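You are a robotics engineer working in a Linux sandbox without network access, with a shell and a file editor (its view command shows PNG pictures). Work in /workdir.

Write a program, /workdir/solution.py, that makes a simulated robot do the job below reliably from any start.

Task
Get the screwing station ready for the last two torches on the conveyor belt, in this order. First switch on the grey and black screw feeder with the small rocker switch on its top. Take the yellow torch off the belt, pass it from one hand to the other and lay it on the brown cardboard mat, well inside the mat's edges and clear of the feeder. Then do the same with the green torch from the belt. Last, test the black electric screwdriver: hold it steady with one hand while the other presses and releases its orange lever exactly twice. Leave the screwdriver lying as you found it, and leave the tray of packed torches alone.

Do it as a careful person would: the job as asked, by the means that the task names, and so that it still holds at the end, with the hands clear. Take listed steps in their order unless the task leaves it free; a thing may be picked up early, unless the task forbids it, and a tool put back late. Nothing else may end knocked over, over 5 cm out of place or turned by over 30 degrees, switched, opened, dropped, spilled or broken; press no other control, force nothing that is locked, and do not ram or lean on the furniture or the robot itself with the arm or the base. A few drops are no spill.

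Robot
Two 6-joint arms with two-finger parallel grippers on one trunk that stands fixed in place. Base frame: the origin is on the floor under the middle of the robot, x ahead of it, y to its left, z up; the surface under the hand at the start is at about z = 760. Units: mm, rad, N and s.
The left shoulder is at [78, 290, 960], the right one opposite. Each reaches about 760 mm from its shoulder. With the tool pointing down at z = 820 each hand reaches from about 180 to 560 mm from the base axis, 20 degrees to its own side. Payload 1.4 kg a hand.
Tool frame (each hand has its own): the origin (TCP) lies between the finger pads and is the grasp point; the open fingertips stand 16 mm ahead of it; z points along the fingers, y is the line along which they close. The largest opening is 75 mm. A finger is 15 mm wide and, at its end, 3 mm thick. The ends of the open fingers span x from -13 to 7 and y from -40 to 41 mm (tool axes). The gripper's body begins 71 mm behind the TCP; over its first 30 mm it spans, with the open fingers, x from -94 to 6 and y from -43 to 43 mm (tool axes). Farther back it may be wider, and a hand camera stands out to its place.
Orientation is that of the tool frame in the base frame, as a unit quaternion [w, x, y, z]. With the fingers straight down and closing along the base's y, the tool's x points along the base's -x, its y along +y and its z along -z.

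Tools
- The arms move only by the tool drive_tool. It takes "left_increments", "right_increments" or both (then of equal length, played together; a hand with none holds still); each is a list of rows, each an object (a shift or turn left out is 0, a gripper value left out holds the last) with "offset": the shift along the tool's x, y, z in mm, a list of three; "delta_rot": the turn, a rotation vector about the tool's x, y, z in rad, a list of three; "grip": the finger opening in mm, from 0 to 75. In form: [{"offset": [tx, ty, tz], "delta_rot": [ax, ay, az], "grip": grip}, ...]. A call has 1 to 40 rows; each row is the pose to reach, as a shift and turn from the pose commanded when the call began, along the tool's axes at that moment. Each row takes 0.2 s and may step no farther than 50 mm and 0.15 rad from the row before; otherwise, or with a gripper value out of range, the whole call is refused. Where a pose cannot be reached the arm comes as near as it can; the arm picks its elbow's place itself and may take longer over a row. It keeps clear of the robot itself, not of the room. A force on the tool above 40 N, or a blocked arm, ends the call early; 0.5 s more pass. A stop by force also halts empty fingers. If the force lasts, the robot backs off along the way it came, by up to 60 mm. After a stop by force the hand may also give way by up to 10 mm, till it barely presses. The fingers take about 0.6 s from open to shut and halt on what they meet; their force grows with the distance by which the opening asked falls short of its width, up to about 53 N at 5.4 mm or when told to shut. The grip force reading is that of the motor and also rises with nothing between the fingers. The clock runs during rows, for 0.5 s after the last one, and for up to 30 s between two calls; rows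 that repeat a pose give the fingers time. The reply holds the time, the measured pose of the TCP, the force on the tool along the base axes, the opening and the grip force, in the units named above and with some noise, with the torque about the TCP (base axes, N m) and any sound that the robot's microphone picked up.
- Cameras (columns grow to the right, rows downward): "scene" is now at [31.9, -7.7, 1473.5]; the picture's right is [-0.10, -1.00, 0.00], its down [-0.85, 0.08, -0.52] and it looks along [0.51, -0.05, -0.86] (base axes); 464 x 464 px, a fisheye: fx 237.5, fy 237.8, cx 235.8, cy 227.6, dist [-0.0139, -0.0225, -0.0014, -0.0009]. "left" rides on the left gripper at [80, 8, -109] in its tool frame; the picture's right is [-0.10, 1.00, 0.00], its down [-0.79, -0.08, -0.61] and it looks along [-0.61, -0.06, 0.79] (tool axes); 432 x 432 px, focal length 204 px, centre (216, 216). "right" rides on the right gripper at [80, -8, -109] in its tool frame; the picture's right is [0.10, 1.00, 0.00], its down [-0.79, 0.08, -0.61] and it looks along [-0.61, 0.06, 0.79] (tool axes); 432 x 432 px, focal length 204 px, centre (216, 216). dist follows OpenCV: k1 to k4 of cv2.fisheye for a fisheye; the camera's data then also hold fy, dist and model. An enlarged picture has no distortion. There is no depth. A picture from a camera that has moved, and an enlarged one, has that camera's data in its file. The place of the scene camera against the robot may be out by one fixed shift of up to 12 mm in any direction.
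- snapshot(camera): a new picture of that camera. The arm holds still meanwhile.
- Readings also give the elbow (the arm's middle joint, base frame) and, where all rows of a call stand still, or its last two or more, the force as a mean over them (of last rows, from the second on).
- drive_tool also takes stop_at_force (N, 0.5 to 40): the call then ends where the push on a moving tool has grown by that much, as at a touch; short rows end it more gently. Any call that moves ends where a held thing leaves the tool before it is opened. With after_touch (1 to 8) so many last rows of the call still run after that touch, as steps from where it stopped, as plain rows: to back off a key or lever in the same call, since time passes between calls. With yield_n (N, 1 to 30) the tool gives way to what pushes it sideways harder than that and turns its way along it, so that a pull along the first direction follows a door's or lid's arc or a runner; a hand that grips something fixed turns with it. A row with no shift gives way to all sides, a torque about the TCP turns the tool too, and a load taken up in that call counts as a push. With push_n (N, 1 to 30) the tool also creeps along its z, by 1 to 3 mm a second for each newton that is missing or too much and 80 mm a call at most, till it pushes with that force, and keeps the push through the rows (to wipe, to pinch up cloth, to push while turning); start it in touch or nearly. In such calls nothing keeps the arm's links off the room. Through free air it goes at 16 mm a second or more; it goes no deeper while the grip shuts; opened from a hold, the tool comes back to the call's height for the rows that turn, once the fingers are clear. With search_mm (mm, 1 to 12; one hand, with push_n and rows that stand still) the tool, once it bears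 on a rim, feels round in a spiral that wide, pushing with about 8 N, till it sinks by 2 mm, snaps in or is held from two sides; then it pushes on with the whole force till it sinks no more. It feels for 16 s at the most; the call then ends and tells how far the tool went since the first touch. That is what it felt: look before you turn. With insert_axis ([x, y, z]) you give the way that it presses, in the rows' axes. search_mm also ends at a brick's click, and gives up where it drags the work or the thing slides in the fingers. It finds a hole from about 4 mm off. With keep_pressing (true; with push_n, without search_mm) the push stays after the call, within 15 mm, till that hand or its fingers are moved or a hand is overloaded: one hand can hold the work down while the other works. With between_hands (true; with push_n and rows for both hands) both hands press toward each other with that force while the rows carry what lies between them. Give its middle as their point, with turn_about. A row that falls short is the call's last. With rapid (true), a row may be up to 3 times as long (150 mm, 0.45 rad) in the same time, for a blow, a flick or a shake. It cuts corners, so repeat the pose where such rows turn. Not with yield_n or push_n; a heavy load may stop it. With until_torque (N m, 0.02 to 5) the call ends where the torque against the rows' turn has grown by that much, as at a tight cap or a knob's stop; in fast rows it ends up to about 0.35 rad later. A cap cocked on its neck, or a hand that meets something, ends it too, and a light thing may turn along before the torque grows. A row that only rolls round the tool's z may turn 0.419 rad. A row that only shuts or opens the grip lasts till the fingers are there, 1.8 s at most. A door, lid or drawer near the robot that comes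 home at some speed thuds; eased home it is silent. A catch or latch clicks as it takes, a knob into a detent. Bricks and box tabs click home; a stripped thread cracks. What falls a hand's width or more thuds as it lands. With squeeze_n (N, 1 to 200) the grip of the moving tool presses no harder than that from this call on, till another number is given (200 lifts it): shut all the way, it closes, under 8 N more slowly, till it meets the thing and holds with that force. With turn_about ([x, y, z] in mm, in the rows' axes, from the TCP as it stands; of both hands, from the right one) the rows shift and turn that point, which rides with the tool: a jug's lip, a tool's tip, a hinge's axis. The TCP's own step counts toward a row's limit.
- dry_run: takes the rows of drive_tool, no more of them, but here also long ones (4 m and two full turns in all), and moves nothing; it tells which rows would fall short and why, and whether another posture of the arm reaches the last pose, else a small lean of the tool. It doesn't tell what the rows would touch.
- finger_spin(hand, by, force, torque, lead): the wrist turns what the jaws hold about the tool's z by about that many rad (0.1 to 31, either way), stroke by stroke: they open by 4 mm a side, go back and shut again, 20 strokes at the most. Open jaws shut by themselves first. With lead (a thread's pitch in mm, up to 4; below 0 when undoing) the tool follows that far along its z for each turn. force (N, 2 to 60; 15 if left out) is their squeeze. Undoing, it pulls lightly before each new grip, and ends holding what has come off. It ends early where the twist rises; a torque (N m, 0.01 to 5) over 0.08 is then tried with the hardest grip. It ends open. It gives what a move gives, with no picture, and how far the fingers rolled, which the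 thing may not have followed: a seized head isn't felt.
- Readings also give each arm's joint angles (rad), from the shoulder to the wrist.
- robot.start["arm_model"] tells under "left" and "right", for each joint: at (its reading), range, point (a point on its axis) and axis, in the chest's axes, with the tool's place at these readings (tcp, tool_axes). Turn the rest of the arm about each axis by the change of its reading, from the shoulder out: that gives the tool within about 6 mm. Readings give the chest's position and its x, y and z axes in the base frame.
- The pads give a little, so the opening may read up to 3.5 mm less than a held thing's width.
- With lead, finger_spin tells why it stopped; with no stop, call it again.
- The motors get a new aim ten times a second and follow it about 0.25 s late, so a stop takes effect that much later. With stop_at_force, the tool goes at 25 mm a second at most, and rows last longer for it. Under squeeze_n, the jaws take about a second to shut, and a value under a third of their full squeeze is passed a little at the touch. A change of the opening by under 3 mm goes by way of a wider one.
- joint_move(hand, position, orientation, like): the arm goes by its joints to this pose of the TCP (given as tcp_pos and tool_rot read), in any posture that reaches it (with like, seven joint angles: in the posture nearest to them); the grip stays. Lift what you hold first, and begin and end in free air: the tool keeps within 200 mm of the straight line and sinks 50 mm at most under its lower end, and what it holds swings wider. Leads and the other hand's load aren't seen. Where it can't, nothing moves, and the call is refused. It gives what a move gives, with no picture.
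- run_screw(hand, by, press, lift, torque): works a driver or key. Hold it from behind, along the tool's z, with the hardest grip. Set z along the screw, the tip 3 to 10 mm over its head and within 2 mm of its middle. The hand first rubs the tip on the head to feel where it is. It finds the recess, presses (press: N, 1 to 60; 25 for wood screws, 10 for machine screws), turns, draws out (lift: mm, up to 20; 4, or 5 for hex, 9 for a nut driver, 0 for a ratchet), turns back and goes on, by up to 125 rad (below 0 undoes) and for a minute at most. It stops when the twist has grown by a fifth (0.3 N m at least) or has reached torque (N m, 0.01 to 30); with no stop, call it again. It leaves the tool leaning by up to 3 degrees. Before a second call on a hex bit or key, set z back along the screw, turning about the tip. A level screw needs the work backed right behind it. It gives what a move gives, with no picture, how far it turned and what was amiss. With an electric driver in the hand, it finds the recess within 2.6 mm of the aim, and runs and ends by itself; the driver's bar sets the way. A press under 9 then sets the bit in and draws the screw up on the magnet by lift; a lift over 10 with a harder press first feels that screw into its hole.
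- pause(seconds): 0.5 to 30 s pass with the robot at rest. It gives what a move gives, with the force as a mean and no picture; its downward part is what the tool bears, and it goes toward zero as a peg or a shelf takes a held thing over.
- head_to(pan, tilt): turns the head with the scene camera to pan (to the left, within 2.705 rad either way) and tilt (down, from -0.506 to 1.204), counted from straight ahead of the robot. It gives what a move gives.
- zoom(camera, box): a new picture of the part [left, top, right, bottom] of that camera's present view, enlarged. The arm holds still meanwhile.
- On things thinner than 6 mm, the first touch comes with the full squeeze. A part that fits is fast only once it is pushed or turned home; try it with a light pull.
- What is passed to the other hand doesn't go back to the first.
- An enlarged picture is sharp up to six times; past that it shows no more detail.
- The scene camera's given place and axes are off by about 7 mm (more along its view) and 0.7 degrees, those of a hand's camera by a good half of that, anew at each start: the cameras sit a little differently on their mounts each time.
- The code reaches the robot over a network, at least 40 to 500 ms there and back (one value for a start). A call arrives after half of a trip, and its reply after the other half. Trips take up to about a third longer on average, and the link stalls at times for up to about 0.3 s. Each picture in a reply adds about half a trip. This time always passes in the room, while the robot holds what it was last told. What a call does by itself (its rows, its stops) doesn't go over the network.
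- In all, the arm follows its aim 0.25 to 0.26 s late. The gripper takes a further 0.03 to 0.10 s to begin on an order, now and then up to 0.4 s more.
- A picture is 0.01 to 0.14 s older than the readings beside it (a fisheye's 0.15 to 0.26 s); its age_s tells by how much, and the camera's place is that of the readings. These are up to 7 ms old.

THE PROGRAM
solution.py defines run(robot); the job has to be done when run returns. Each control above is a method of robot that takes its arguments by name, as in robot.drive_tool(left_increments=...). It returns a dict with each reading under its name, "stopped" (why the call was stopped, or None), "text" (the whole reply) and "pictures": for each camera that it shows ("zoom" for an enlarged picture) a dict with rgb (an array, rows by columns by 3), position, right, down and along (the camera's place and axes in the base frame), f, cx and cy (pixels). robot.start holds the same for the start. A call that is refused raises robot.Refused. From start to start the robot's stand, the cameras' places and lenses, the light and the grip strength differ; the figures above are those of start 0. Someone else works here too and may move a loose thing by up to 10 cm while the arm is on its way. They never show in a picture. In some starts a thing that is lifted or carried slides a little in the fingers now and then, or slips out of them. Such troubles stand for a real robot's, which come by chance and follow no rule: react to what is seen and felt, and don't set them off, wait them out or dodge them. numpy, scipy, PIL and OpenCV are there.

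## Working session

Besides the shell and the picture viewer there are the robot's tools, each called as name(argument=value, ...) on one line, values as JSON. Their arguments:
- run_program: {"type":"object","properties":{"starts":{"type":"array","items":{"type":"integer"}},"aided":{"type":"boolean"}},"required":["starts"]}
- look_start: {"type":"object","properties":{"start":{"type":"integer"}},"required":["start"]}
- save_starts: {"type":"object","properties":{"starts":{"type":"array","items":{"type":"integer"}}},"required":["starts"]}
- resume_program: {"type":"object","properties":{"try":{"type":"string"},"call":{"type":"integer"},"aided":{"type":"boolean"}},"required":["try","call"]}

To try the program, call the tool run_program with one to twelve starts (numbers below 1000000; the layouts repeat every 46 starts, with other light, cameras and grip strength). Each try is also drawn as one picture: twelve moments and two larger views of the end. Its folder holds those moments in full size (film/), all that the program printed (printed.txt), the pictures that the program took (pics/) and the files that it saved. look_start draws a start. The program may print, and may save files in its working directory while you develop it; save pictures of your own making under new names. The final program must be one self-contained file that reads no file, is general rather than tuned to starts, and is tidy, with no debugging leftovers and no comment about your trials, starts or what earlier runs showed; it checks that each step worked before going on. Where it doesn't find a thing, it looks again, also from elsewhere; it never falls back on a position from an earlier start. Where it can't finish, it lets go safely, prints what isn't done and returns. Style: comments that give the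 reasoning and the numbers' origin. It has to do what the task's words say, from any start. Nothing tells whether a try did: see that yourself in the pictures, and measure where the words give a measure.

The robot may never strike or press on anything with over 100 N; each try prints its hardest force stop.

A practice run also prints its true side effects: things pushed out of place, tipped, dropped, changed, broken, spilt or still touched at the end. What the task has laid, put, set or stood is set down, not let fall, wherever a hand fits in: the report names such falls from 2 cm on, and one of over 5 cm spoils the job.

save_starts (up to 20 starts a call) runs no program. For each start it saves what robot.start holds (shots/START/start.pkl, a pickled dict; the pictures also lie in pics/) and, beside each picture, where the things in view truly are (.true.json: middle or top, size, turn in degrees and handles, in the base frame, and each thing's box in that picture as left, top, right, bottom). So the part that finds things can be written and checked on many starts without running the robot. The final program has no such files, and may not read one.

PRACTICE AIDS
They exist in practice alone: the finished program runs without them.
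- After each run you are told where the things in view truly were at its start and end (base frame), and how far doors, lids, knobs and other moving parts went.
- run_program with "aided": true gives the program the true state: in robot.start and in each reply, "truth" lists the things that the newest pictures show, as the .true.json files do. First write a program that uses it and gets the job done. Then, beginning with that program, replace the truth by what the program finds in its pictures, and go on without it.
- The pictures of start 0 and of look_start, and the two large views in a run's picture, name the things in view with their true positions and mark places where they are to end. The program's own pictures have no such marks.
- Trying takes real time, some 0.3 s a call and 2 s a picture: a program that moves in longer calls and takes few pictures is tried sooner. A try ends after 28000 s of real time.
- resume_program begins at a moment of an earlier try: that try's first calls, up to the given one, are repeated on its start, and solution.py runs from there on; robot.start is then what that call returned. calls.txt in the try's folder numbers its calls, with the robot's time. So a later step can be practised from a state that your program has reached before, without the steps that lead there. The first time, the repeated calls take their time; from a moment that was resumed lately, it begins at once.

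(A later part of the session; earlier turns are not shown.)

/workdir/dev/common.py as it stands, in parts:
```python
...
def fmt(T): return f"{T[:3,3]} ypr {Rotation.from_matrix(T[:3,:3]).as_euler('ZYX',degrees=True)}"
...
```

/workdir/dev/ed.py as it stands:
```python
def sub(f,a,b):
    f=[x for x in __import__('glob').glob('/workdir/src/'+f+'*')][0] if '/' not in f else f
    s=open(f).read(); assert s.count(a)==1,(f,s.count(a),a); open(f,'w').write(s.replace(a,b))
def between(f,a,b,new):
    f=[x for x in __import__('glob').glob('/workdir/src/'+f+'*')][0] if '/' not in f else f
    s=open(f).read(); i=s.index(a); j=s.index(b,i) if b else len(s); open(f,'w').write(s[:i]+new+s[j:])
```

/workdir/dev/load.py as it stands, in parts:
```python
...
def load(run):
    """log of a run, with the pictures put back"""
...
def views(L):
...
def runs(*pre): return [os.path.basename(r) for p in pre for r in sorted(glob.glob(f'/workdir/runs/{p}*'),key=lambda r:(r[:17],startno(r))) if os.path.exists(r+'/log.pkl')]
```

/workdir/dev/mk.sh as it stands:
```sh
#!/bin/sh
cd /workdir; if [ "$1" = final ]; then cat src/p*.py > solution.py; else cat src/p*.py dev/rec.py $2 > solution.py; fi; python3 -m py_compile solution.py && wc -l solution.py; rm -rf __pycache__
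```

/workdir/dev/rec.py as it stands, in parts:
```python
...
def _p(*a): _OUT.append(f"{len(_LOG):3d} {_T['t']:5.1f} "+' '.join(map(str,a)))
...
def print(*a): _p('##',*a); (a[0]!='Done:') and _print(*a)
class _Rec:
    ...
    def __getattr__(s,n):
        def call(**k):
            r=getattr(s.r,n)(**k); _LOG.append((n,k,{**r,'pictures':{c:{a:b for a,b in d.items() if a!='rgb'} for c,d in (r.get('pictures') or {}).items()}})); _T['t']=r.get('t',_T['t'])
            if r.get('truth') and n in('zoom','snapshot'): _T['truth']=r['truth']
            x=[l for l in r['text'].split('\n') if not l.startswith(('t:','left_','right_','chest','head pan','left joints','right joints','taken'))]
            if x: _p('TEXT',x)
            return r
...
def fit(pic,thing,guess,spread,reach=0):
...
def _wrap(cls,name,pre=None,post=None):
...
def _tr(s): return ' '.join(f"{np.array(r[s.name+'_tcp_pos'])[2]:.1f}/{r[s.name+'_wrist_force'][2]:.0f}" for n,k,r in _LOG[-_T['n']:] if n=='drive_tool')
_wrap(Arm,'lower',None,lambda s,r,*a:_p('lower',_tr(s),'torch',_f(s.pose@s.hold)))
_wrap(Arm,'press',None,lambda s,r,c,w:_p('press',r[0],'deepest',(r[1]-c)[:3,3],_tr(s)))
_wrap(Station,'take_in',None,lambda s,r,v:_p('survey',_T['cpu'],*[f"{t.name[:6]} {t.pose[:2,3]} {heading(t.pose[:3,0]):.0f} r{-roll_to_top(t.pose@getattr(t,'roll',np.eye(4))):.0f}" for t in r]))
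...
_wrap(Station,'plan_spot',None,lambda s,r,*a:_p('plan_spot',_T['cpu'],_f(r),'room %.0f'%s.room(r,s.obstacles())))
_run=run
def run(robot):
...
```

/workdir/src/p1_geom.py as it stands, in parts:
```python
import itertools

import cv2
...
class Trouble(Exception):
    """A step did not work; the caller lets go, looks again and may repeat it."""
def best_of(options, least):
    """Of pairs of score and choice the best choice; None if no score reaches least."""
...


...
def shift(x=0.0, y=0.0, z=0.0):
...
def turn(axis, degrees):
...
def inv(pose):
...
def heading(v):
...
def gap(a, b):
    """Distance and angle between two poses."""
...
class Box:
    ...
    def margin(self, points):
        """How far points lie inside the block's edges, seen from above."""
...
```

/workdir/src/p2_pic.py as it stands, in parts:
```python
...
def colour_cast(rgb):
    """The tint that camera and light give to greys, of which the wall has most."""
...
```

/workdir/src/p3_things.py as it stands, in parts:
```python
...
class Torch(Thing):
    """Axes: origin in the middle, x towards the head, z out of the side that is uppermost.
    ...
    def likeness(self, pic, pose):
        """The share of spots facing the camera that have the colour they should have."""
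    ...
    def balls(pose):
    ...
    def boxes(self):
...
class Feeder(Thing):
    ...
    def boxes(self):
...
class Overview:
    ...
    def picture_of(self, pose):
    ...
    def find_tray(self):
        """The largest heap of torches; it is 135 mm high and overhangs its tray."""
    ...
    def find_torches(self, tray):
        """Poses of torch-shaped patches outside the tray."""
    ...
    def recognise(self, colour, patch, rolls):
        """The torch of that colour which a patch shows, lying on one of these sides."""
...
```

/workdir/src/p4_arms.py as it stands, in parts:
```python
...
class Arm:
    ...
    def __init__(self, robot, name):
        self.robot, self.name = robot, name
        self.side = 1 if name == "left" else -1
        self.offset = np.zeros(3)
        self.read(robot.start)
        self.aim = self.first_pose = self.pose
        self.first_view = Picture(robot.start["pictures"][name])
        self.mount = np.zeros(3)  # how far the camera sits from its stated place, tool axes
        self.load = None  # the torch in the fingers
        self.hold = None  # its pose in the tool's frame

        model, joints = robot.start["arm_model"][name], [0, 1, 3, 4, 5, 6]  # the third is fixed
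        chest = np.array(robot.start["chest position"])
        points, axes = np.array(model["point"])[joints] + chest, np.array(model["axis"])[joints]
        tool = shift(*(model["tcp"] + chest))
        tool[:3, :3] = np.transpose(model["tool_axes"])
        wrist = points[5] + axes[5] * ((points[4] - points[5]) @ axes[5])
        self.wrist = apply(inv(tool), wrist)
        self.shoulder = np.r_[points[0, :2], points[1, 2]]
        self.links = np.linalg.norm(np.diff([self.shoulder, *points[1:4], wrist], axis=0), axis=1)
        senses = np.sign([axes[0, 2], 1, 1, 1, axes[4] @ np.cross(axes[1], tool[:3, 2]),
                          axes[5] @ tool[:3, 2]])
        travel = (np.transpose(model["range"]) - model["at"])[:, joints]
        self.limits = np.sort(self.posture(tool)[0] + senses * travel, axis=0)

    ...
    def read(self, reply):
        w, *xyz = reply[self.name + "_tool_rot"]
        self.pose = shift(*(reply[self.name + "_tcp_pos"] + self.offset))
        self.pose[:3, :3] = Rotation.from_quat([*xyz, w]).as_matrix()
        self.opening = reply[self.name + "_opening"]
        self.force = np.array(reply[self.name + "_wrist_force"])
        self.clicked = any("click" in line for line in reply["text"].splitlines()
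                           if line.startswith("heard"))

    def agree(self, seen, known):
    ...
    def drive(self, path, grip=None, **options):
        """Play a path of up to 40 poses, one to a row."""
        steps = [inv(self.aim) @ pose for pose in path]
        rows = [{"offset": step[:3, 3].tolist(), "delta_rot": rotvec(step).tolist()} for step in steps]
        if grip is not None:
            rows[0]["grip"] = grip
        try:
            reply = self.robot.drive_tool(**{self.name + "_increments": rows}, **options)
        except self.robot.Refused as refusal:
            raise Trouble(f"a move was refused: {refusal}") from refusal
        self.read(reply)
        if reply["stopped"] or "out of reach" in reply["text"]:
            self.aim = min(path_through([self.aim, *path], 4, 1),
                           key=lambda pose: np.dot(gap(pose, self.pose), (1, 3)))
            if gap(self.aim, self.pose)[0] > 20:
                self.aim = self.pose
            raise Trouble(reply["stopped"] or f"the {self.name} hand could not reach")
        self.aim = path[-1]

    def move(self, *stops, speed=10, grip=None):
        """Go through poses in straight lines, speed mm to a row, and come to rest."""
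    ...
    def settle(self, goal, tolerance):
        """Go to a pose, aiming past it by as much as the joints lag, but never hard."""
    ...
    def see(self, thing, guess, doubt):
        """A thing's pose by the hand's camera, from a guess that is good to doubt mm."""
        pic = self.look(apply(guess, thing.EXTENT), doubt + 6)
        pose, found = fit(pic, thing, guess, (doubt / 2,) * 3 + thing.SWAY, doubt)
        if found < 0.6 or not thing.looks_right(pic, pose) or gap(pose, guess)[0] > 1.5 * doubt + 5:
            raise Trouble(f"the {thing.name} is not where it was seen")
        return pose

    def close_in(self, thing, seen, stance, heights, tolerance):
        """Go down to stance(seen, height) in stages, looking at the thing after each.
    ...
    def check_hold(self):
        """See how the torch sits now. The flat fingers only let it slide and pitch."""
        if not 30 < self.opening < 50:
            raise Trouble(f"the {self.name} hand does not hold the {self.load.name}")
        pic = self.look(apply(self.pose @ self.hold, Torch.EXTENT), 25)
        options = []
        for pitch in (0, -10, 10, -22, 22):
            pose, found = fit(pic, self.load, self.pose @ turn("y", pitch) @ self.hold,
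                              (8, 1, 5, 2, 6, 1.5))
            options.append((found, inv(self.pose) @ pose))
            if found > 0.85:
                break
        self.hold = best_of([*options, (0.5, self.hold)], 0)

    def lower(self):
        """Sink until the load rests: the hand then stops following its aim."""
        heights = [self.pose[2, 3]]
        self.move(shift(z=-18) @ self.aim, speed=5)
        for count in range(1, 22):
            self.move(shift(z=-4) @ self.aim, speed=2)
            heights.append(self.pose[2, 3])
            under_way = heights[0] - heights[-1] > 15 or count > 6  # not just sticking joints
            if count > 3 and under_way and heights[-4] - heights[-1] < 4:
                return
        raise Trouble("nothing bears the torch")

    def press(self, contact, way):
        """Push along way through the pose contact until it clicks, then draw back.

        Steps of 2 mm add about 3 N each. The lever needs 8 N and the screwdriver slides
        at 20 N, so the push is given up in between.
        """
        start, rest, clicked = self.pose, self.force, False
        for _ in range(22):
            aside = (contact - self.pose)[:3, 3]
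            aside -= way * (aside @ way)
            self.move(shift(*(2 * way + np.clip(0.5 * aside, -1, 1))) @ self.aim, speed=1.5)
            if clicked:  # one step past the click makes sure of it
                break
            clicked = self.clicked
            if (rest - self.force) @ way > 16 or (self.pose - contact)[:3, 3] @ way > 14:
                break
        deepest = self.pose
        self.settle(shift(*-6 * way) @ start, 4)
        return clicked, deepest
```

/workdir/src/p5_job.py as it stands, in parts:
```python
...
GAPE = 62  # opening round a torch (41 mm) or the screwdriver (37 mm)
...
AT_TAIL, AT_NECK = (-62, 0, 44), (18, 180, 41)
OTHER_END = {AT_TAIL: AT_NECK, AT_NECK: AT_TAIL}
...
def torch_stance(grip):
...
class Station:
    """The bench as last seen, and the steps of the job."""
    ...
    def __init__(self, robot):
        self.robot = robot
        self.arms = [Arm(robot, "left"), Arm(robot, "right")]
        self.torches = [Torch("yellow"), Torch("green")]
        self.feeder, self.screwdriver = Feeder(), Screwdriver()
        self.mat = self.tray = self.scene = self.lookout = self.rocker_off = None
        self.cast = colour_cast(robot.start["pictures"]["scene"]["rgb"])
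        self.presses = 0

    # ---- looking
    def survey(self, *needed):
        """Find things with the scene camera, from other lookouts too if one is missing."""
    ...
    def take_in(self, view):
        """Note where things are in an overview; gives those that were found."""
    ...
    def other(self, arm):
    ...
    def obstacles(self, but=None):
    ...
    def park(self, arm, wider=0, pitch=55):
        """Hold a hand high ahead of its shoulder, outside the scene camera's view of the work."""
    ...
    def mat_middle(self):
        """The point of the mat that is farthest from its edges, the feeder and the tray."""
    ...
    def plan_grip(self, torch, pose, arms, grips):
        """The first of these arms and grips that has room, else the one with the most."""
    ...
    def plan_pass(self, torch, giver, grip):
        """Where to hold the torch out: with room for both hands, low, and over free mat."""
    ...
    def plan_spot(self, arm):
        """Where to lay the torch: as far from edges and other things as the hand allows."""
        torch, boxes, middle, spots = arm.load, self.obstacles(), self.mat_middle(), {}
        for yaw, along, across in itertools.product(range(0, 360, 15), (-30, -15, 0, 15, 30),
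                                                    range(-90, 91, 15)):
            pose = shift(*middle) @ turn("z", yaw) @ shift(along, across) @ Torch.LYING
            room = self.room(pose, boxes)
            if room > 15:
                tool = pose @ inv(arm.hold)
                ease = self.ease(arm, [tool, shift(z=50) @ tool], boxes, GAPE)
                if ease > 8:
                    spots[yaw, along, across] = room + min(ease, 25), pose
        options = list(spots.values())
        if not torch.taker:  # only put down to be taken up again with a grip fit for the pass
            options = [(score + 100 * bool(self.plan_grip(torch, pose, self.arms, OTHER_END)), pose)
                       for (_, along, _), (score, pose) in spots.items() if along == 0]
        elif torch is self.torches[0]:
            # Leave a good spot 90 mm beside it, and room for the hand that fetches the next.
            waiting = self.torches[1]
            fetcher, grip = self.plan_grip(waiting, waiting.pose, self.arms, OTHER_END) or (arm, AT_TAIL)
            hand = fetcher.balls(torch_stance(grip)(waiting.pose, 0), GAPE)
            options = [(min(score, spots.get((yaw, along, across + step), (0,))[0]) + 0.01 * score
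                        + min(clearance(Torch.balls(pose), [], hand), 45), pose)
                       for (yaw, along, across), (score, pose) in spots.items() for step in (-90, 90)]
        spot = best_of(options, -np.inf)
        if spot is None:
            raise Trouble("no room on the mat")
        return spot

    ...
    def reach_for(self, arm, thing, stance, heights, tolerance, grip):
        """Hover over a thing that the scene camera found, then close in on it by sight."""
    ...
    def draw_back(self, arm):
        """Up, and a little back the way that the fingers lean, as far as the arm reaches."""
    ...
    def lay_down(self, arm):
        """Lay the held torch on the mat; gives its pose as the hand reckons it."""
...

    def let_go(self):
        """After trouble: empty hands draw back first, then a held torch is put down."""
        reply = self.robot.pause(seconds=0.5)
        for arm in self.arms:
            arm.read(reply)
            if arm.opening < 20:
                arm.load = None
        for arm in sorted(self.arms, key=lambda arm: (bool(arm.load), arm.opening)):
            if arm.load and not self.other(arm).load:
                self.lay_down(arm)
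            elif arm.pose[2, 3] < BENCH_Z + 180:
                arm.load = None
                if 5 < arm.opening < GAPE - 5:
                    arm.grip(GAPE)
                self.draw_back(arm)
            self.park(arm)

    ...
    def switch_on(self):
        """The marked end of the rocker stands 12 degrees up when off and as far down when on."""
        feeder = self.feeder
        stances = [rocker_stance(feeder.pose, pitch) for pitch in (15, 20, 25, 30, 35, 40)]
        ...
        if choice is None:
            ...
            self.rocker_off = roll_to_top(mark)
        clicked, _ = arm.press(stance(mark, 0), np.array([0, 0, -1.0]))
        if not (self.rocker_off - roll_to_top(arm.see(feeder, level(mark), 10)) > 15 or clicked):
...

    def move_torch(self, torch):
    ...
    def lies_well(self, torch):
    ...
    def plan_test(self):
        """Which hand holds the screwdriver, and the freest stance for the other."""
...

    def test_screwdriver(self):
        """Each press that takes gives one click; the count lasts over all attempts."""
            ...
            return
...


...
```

```bash
cd /workdir && python3 - <<'E'
import sys; sys.path.insert(0,'dev')
from ed import *
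# ---- arms
sub('p4','''        self.hold = None  # its pose in the tool's frame
''','''        self.hold = None  # its pose in the tool's frame
        self.clicks = 0  # how many were heard while this arm moved
''')
sub('p4','''        self.clicked = any("click" in line for line in reply["text"].splitlines()
                           if line.startswith("heard"))
''','')
between('p4','''        try:
            reply = self.robot.drive_tool''','''        if reply["stopped"]''','''        reply = self.robot.drive_tool(**{self.name + "_increments": rows}, **options)
        self.read(reply)
        self.clicks += sum(line.count("click") for line in reply["text"].splitlines()
                           if line.startswith("heard"))
''')
sub('p4','if found < 0.6 or','if found < 0.55 or')
between('p4','''            options.append((found, inv(self.pose) @ pose))''','''    def lower''','''            options.append((found - abs(pitch) / 200, inv(self.pose) @ pose))
            if found > 0.85:
                break
        self.hold = best_of([*options, (0.6, self.hold)], 0)

''')
between('p4','''        start, rest, clicked = ''',None,'''        start, rest, before = self.pose, self.force, self.clicks
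        for _ in range(22):
            clicked = self.clicks > before
            aside = (contact - self.pose)[:3, 3]
            aside -= way * (aside @ way)
            self.move(shift(*(2 * way + np.clip(0.5 * aside, -1, 1))) @ self.aim, speed=1.5)
            too_far = (rest - self.force) @ way > 16 or (self.pose - contact)[:3, 3] @ way > 14
            if clicked or too_far:  # the one step past the click makes sure of it
                break
        self.settle(shift(*-6 * way) @ start, 4)
        return self.clicks > before


''')
# ---- job
sub('p5','''        self.mat = self.tray = self.scene = self.lookout = self.rocker_off = None
        self.cast = colour_cast(robot.start["pictures"]["scene"]["rgb"])
        self.presses = 0
''','''        self.mat = self.tray = self.scene = self.lookout = None
        self.cast = colour_cast(robot.start["pictures"]["scene"]["rgb"])
        self.rocker_off = self.clicks_before_test = None
''')
between('p5','''        torch, boxes, middle, spots = arm.load''','''        options = list(spots.values())''','''        torch, boxes, middle, spots = arm.load, self.obstacles(), self.mat_middle(), {}
        neighbour = self.torches[torch is self.torches[0]]
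        fixtures = self.obstacles(neighbour)
        for yaw, along, across in itertools.product(range(0, 360, 15), range(-30, 31, 15),
                                                    range(-90, 91, 15)):
            pose = shift(*middle) @ turn("z", yaw) @ shift(along, across) @ Torch.LYING
            spacing = self.room(pose, boxes)
            if spacing > 15:
                tool = pose @ inv(arm.hold)
                ease = self.ease(arm, [tool, shift(z=50) @ tool], boxes, GAPE)
                if ease > 8:  # the other torch may lie 35 mm nearer than all else
                    room = min(self.room(pose, fixtures), spacing + 35)
                    spots[yaw, along, across] = room + min(ease, 22), pose
''')
sub('p5','''            waiting = self.torches[1]
            fetcher, grip = self.plan_grip(waiting, waiting.pose, self.arms, OTHER_END) or (arm, AT_TAIL)
            hand = fetcher.balls(torch_stance(grip)(waiting.pose, 0), GAPE)
''','''            choice = self.plan_grip(neighbour, neighbour.pose, self.arms, OTHER_END)
            fetcher, grip = choice or (arm, AT_TAIL)
            hand = fetcher.balls(torch_stance(grip)(neighbour.pose, 0), GAPE)
''')
sub('p5','''        clicked, _ = arm.press''','''        clicked = arm.press''')
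sub('p5','''            if arm.load and not self.other(arm).load:
                self.lay_down(arm)
''','''            if arm.load and not self.other(arm).load:
                (self.set_down if on_the_spot else self.lay_down)(arm)
''')
sub('p5','def let_go(self):','def let_go(self, on_the_spot=False):')
between('p5','''    def test_screwdriver(self):''',None,'''    def presses(self):
        """Each press that takes gives one click; the count lasts over all attempts."""
        clicks = sum(arm.clicks for arm in self.arms)
        if self.clicks_before_test is None:
            self.clicks_before_test = clicks
        return clicks - self.clicks_before_test

    def test_screwdriver(self):
        if self.presses() >= 2:
            return
        tool = self.screwdriver
        choice = self.plan_test()
        if choice is None:
            raise Trouble("no room for both hands at the screwdriver")
        holder, stance = choice
        presser, as_found = self.other(holder), tool.pose
        self.reach_for(holder, tool, holding_stance, (90, 42, 0), 1.5, GAPE)
        holder.grip(0, squeeze=35)
        seen = None
        while self.presses() < 2:
            holder.read(self.robot.pause(seconds=0.5))
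            if not 28 < holder.opening < 43:
                raise Trouble("the screwdriver is not in the fingers")
            if seen is None:
                seen = self.reach_for(presser, tool, stance, (60, 28, 10), 1.2, 0)
            else:
                seen = presser.close_in(tool, seen, stance, (10,), 1.2)
            if self.presses() < 2 and not presser.press(stance(seen, 0), -seen[:3, 2]):
                raise Trouble("the lever did not click")
        self.draw_back(presser)
        self.park(presser)
        holder.grip(GAPE)
        self.draw_back(holder)
        self.survey(tool)
        if max(gap(as_found, tool.pose)) > 20:
            print("The screwdriver no longer lies quite as it was found.")

    def check_torches(self):
        for torch in self.torches:
            if not self.lies_well(torch):
                self.move_torch(torch)


def run(robot):
    station = Station(robot)
    yellow, green = station.torches
    steps = [("look round", station.get_ready, []),
             ("switch on the feeder", station.switch_on, [station.feeder]),
             ("pass and lay the yellow torch", lambda: station.move_torch(yellow), [yellow]),
             ("pass and lay the green torch", lambda: station.move_torch(green), [green]),
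             ("see that both torches lie well", station.check_torches, []),
             ("test the screwdriver", station.test_screwdriver, [station.screwdriver]),
             ("see that the torches still lie well", station.check_torches, [])]
    mishaps, failures = (Trouble, robot.Refused), 0
    while steps and failures < 8:
        name, step, needed = steps[0]
        try:
            if failures:
                station.let_go()
            if needed or failures:
                station.survey(*needed)
            step()
            print("Done:", name)
            steps, failures = steps[1:], 0
        except mishaps as mishap:
            print(f"Trouble ({name}): {mishap}")
            failures += 1
    if steps:
        for on_the_spot in (False, True):
            with contextlib.suppress(*mishaps):
                station.let_go(on_the_spot)
        print("Not done:", "; ".join(name for name, _, _ in steps))
''')
sub('p1','import itertools\n','import contextlib\nimport itertools\n')
sub('dev/rec.py',"_p('press',r[0],'deepest',(r[1]-c)[:3,3],_tr(s))","_p('press',r,'contact z %.1f'%c[2,3],_tr(s))")
sub('dev/rec.py',"'taken'))]","'taken')) and 'times; it' not in l]")
sub('dev/rec.py',"_run=run","""def _h(s): T=inv(s.hold); return '%s at %.0f z %.0f pitch %.0f open %.1f'%(s.name,T[0,3],T[2,3],np.degrees(np.arcsin(abs(T[0,2]))),s.opening)
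_wrap(Arm,'check_hold',None,lambda s,r:_p('hold',_h(s)))
_run=run""")
E
cat > dev/m4.py <<'E'
from load import *
from multiprocessing import Pool
def one(run):
    L=load(run); out=[]; V=views(L); tray=V[0][1].find_tray(); prev=None
    for i,v in V:
        row=[]
        for patch in v.find_torches(tray):
            pic=v.picture_of(patch); o=[]
            for c in('yellow','green'):
                for roll in (0,90,180,270):
                    t=Torch(c,roll); p,q=fit(pic,t,patch,(10,10,1,5,1,10)); o.append((t.likeness(pic,p),q,c[0],roll))
            o.sort(reverse=True); row.append(o[:2])
        out+=row
    a=min(out,key=lambda o:o[0][0]); b=min(out,key=lambda o:o[0][1]); c=max(out,key=lambda o:o[1][0])
    f=lambda o:'%.2f/%.2f %s%d'%o
    return f"{run} n {len(out)}/{2*len(V)} rolled {sum(o[0][3]!=0 for o in out)} worst like {f(a[0])} worst q {f(b[0])} best 2nd {f(c[1])} (vs {f(c[0])})"
if __name__=='__main__':
    with Pool(2) as p: print('\n'.join(p.map(one,runs(*sys.argv[1:]))))
E
cat > dev/t2.py <<'E'
from load import *
import time
class R: Refused=KeyError
for run in ['013_start10','013_start11','013_start12','013_start8','013_start9']:
    L=load(run); R.start=L['start']; st=Station(R); st.take_in(views(L)[0][1]); M=st.mat_middle(); Z=shift(*-M); print(run)
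    for t in st.torches:
        a,g=st.plan_grip(t,t.pose,st.arms,[AT_TAIL,AT_NECK]); B=st.obstacles(t)
        m=st.plan_pass(t,a,g); o=st.other(a); g2=OTHER_END[g]
        print(' ',t.name[0],a.name[0],'ease %.0f'%st.ease(a,[torch_stance(g)(t.pose,h) for h in(0,45,100)],B,GAPE),'pass',fmt(Z@m),'ease %.0f %.0f room %.0f'%(st.ease(a,[torch_stance(g)(m,h) for h in(0,90)],B,GAPE),st.ease(o,[torch_stance(g2)(m,h) for h in (0,90)],B,GAPE),st.room(m,B)),end='')
        t0=time.time(); o.load=t; o.hold=inv(torch_stance(g2)(np.eye(4),0)); t.taker=o; p=st.plan_spot(o); print('  spot',(Z@p)[:2,3],'%.0f'%heading(p[:3,0]),'edge %.0f room %.0f ease %.0f'%(st.room(p,st.feeder.boxes()),st.room(p,B),st.ease(o,[p@inv(o.hold)],B,GAPE))); o.load=None; t.pose=p
E
OMP_NUM_THREADS=1 python3 dev/m4.py 012 013; python3 dev/t2.py
```

```text
012_start1 n 14/12 rolled 0 worst like 0.47/0.36 y0 worst q 0.47/0.36 y0 best 2nd 0.79/0.79 g180 (vs 1.00/0.82 y0)
012_start2 n 20/18 rolled 0 worst like 0.63/0.36 y0 worst q 0.63/0.36 y0 best 2nd 0.79/0.86 g180 (vs 1.00/0.86 y0)
012_start3 n 14/12 rolled 1 worst like 0.63/0.31 y90 worst q 0.75/0.28 y0 best 2nd 0.79/0.89 g180 (vs 1.00/0.66 y0)
013_start5 n 15/14 rolled 0 worst like 0.63/0.48 y0 worst q 0.68/0.32 y0 best 2nd 0.79/0.84 g180 (vs 1.00/0.88 y0)
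013_start6 n 26/24 rolled 2 worst like 0.53/0.44 g180 worst q 0.53/0.44 g180 best 2nd 0.79/0.78 y180 (vs 1.00/0.88 g0)
013_start7 n 17/14 rolled 0 worst like 0.63/0.34 y0 worst q 0.63/0.34 y0 best 2nd 0.79/0.81 g180 (vs 1.00/0.74 y0)
013_start8 n 12/12 rolled 0 worst like 0.95/0.94 g0 worst q 1.00/0.78 y0 best 2nd 0.79/0.85 g180 (vs 1.00/0.87 y0)
013_start9 n 14/12 rolled 1 worst like 0.60/0.31 y90 worst q 0.60/0.31 y90 best 2nd 0.79/0.75 g180 (vs 1.00/0.83 y0)
013_start10 n 14/12 rolled 2 worst like 0.68/0.26 g270 worst q 0.68/0.25 g270 best 2nd 0.79/0.90 g180 (vs 1.00/0.90 y0)
013_start11 n 4/4 rolled 0 worst like 0.95/0.80 y0 worst q 0.95/0.72 g0 best 2nd 0.74/0.82 g180 (vs 0.95/0.80 y0)
013_start12 n 14/12 rolled 0 worst like 0.63/0.35 y0 worst q 0.63/0.31 y0 best 2nd 0.79/0.82 g180 (vs 1.00/0.72 y0)
013_start10
  y l ease 51 pass [-54.4  38.6 882.5] ypr [-72.9  12.1   4.5] ease 39 39 room 36  spot [ 22.5 -39. ] -150 edge 56 room 56 ease 23
  g l ease 24 pass [-59.9 -99.4 875.7] ypr [-105.9    1.2    7. ] ease 38 45 room 0  spot [-22.5  39. ] -150 edge 59 room 35 ease 12
013_start11
  y l ease 47 pass [-25.6  -0.6 875.3] ypr [-108.2   14.9   12.1] ease 38 47 room 76  spot [  0. -45.] 180 edge 78 room 75 ease 14
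  g l ease 24 pass [ -5.3  44.3 884.9] ypr [-65.3  11.6   2.9] ease 40 43 room 0  spot [ 0. 45.] 180 edge 78 room 35 ease 12
013_start12
  y l ease 50 pass [-34.9  -1.8 872.3] ypr [-106.8   14.8    7.2] ease 38 50 room 72  spot [  0. -45.] 180 edge 85 room 71 ease 60
  g l ease 25 pass [-22.8  17.4 892. ] ypr [-92.    9.2   1.2] ease 38 40 room 0  spot [15. 60.] 180 edge 73 room 50 ease 26
013_start8
  y l ease 51 pass [-20.4   2.7 873.6] ypr [-105.3   14.5   11.3] ease 38 42 room 73  spot [  7.8 -29. ] -165 edge 75 room 72 ease 63
  g l ease 22 pass [-49.7 -91.  876.7] ypr [-103.1    0.3    1.7] ease 39 53 room 0  spot [-1.  61.8] -165 edge 82 room 35 ease 13
013_start9
  y l ease 45 pass [-43.8   0.6 873.2] ypr [-96.2  14.5   6.9] ease 38 39 room 69  spot [  0. -45.] 180 edge 85 room 73 ease 40
  g l ease 13 pass [-49.2 -92.3 876.1] ypr [-105.     0.     1.1] ease 41 52 room 0  spot [-1.  61.8] -165 edge 81 room 31 ease 19
```

```bash
cd /workdir && python3 - <<'E'
import sys; sys.path.insert(0,'dev')
from ed import *
between('p3','    def recognise(',None,'''    def match(self, colour, patch, roll):
        """How well a patch shows that torch lying on that side, and the fitted torch."""
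        pic, torch = self.picture_of(patch), Torch(colour, roll)
        torch.pose, found = fit(pic, torch, patch, (10, 10, 1, 5, 1, 10))
        return torch.likeness(pic, torch.pose) if found > 0.5 else 0, torch


''')
between('p5','''        # At first sight a torch''','''            if torch not in found and number''','''        # At first sight a torch is named by its top and must lie off the mat. Later it may
        # have rolled over and look much like the other, so nearness counts as well.
        claims, taken = [], []
        for (number, patch), torch in itertools.product(enumerate(view.find_torches(self.tray)),
                                                        self.torches):
            new = torch.pose is None
            for roll in (0,) if new else (0, 90, 180, 270):
                likeness, seen = view.match(torch.colour, patch, roll)
                if likeness > 0.7 and not (new and self.mat.margin(patch[:3, 3]) > 0):
                    distance = 0 if new else gap(patch, torch.pose)[0]
                    claims.append((distance / 1000 - likeness, number, torch, seen))
        for _, number, torch, seen in sorted(claims, key=lambda claim: claim[0]):
''')
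E
sh dev/mk.sh
cat > dev/s.py <<'E'
import sys,glob,re
for p in sys.argv[1:]:
  for r in sorted(glob.glob(f'/workdir/runs/{p}*'),key=lambda r:(r[:17],int(r.split('start')[1]))):
    T=open(r+'/dbg.txt').read()
    H=re.findall(r'hold (\w)\w+ at (\S+) z (\S+) pitch (\S+)',T)
    q=[float(x) for x in re.findall(r' q (\S+)',T)]
    print(r.split('/')[-1],' '.join(f'{a}{b},{c},{d}' for a,b,c,d in H),'minq %.2f'%min(q),'clicks',T.count('click'),'calibfail',T.count('False'))
    for l in T.split('\n'):
        if ('TEXT' in l and "['heard: click']" not in l) or 'Trouble' in l: print('    ',l[:220])
E
```

```text
1302 solution.py
```

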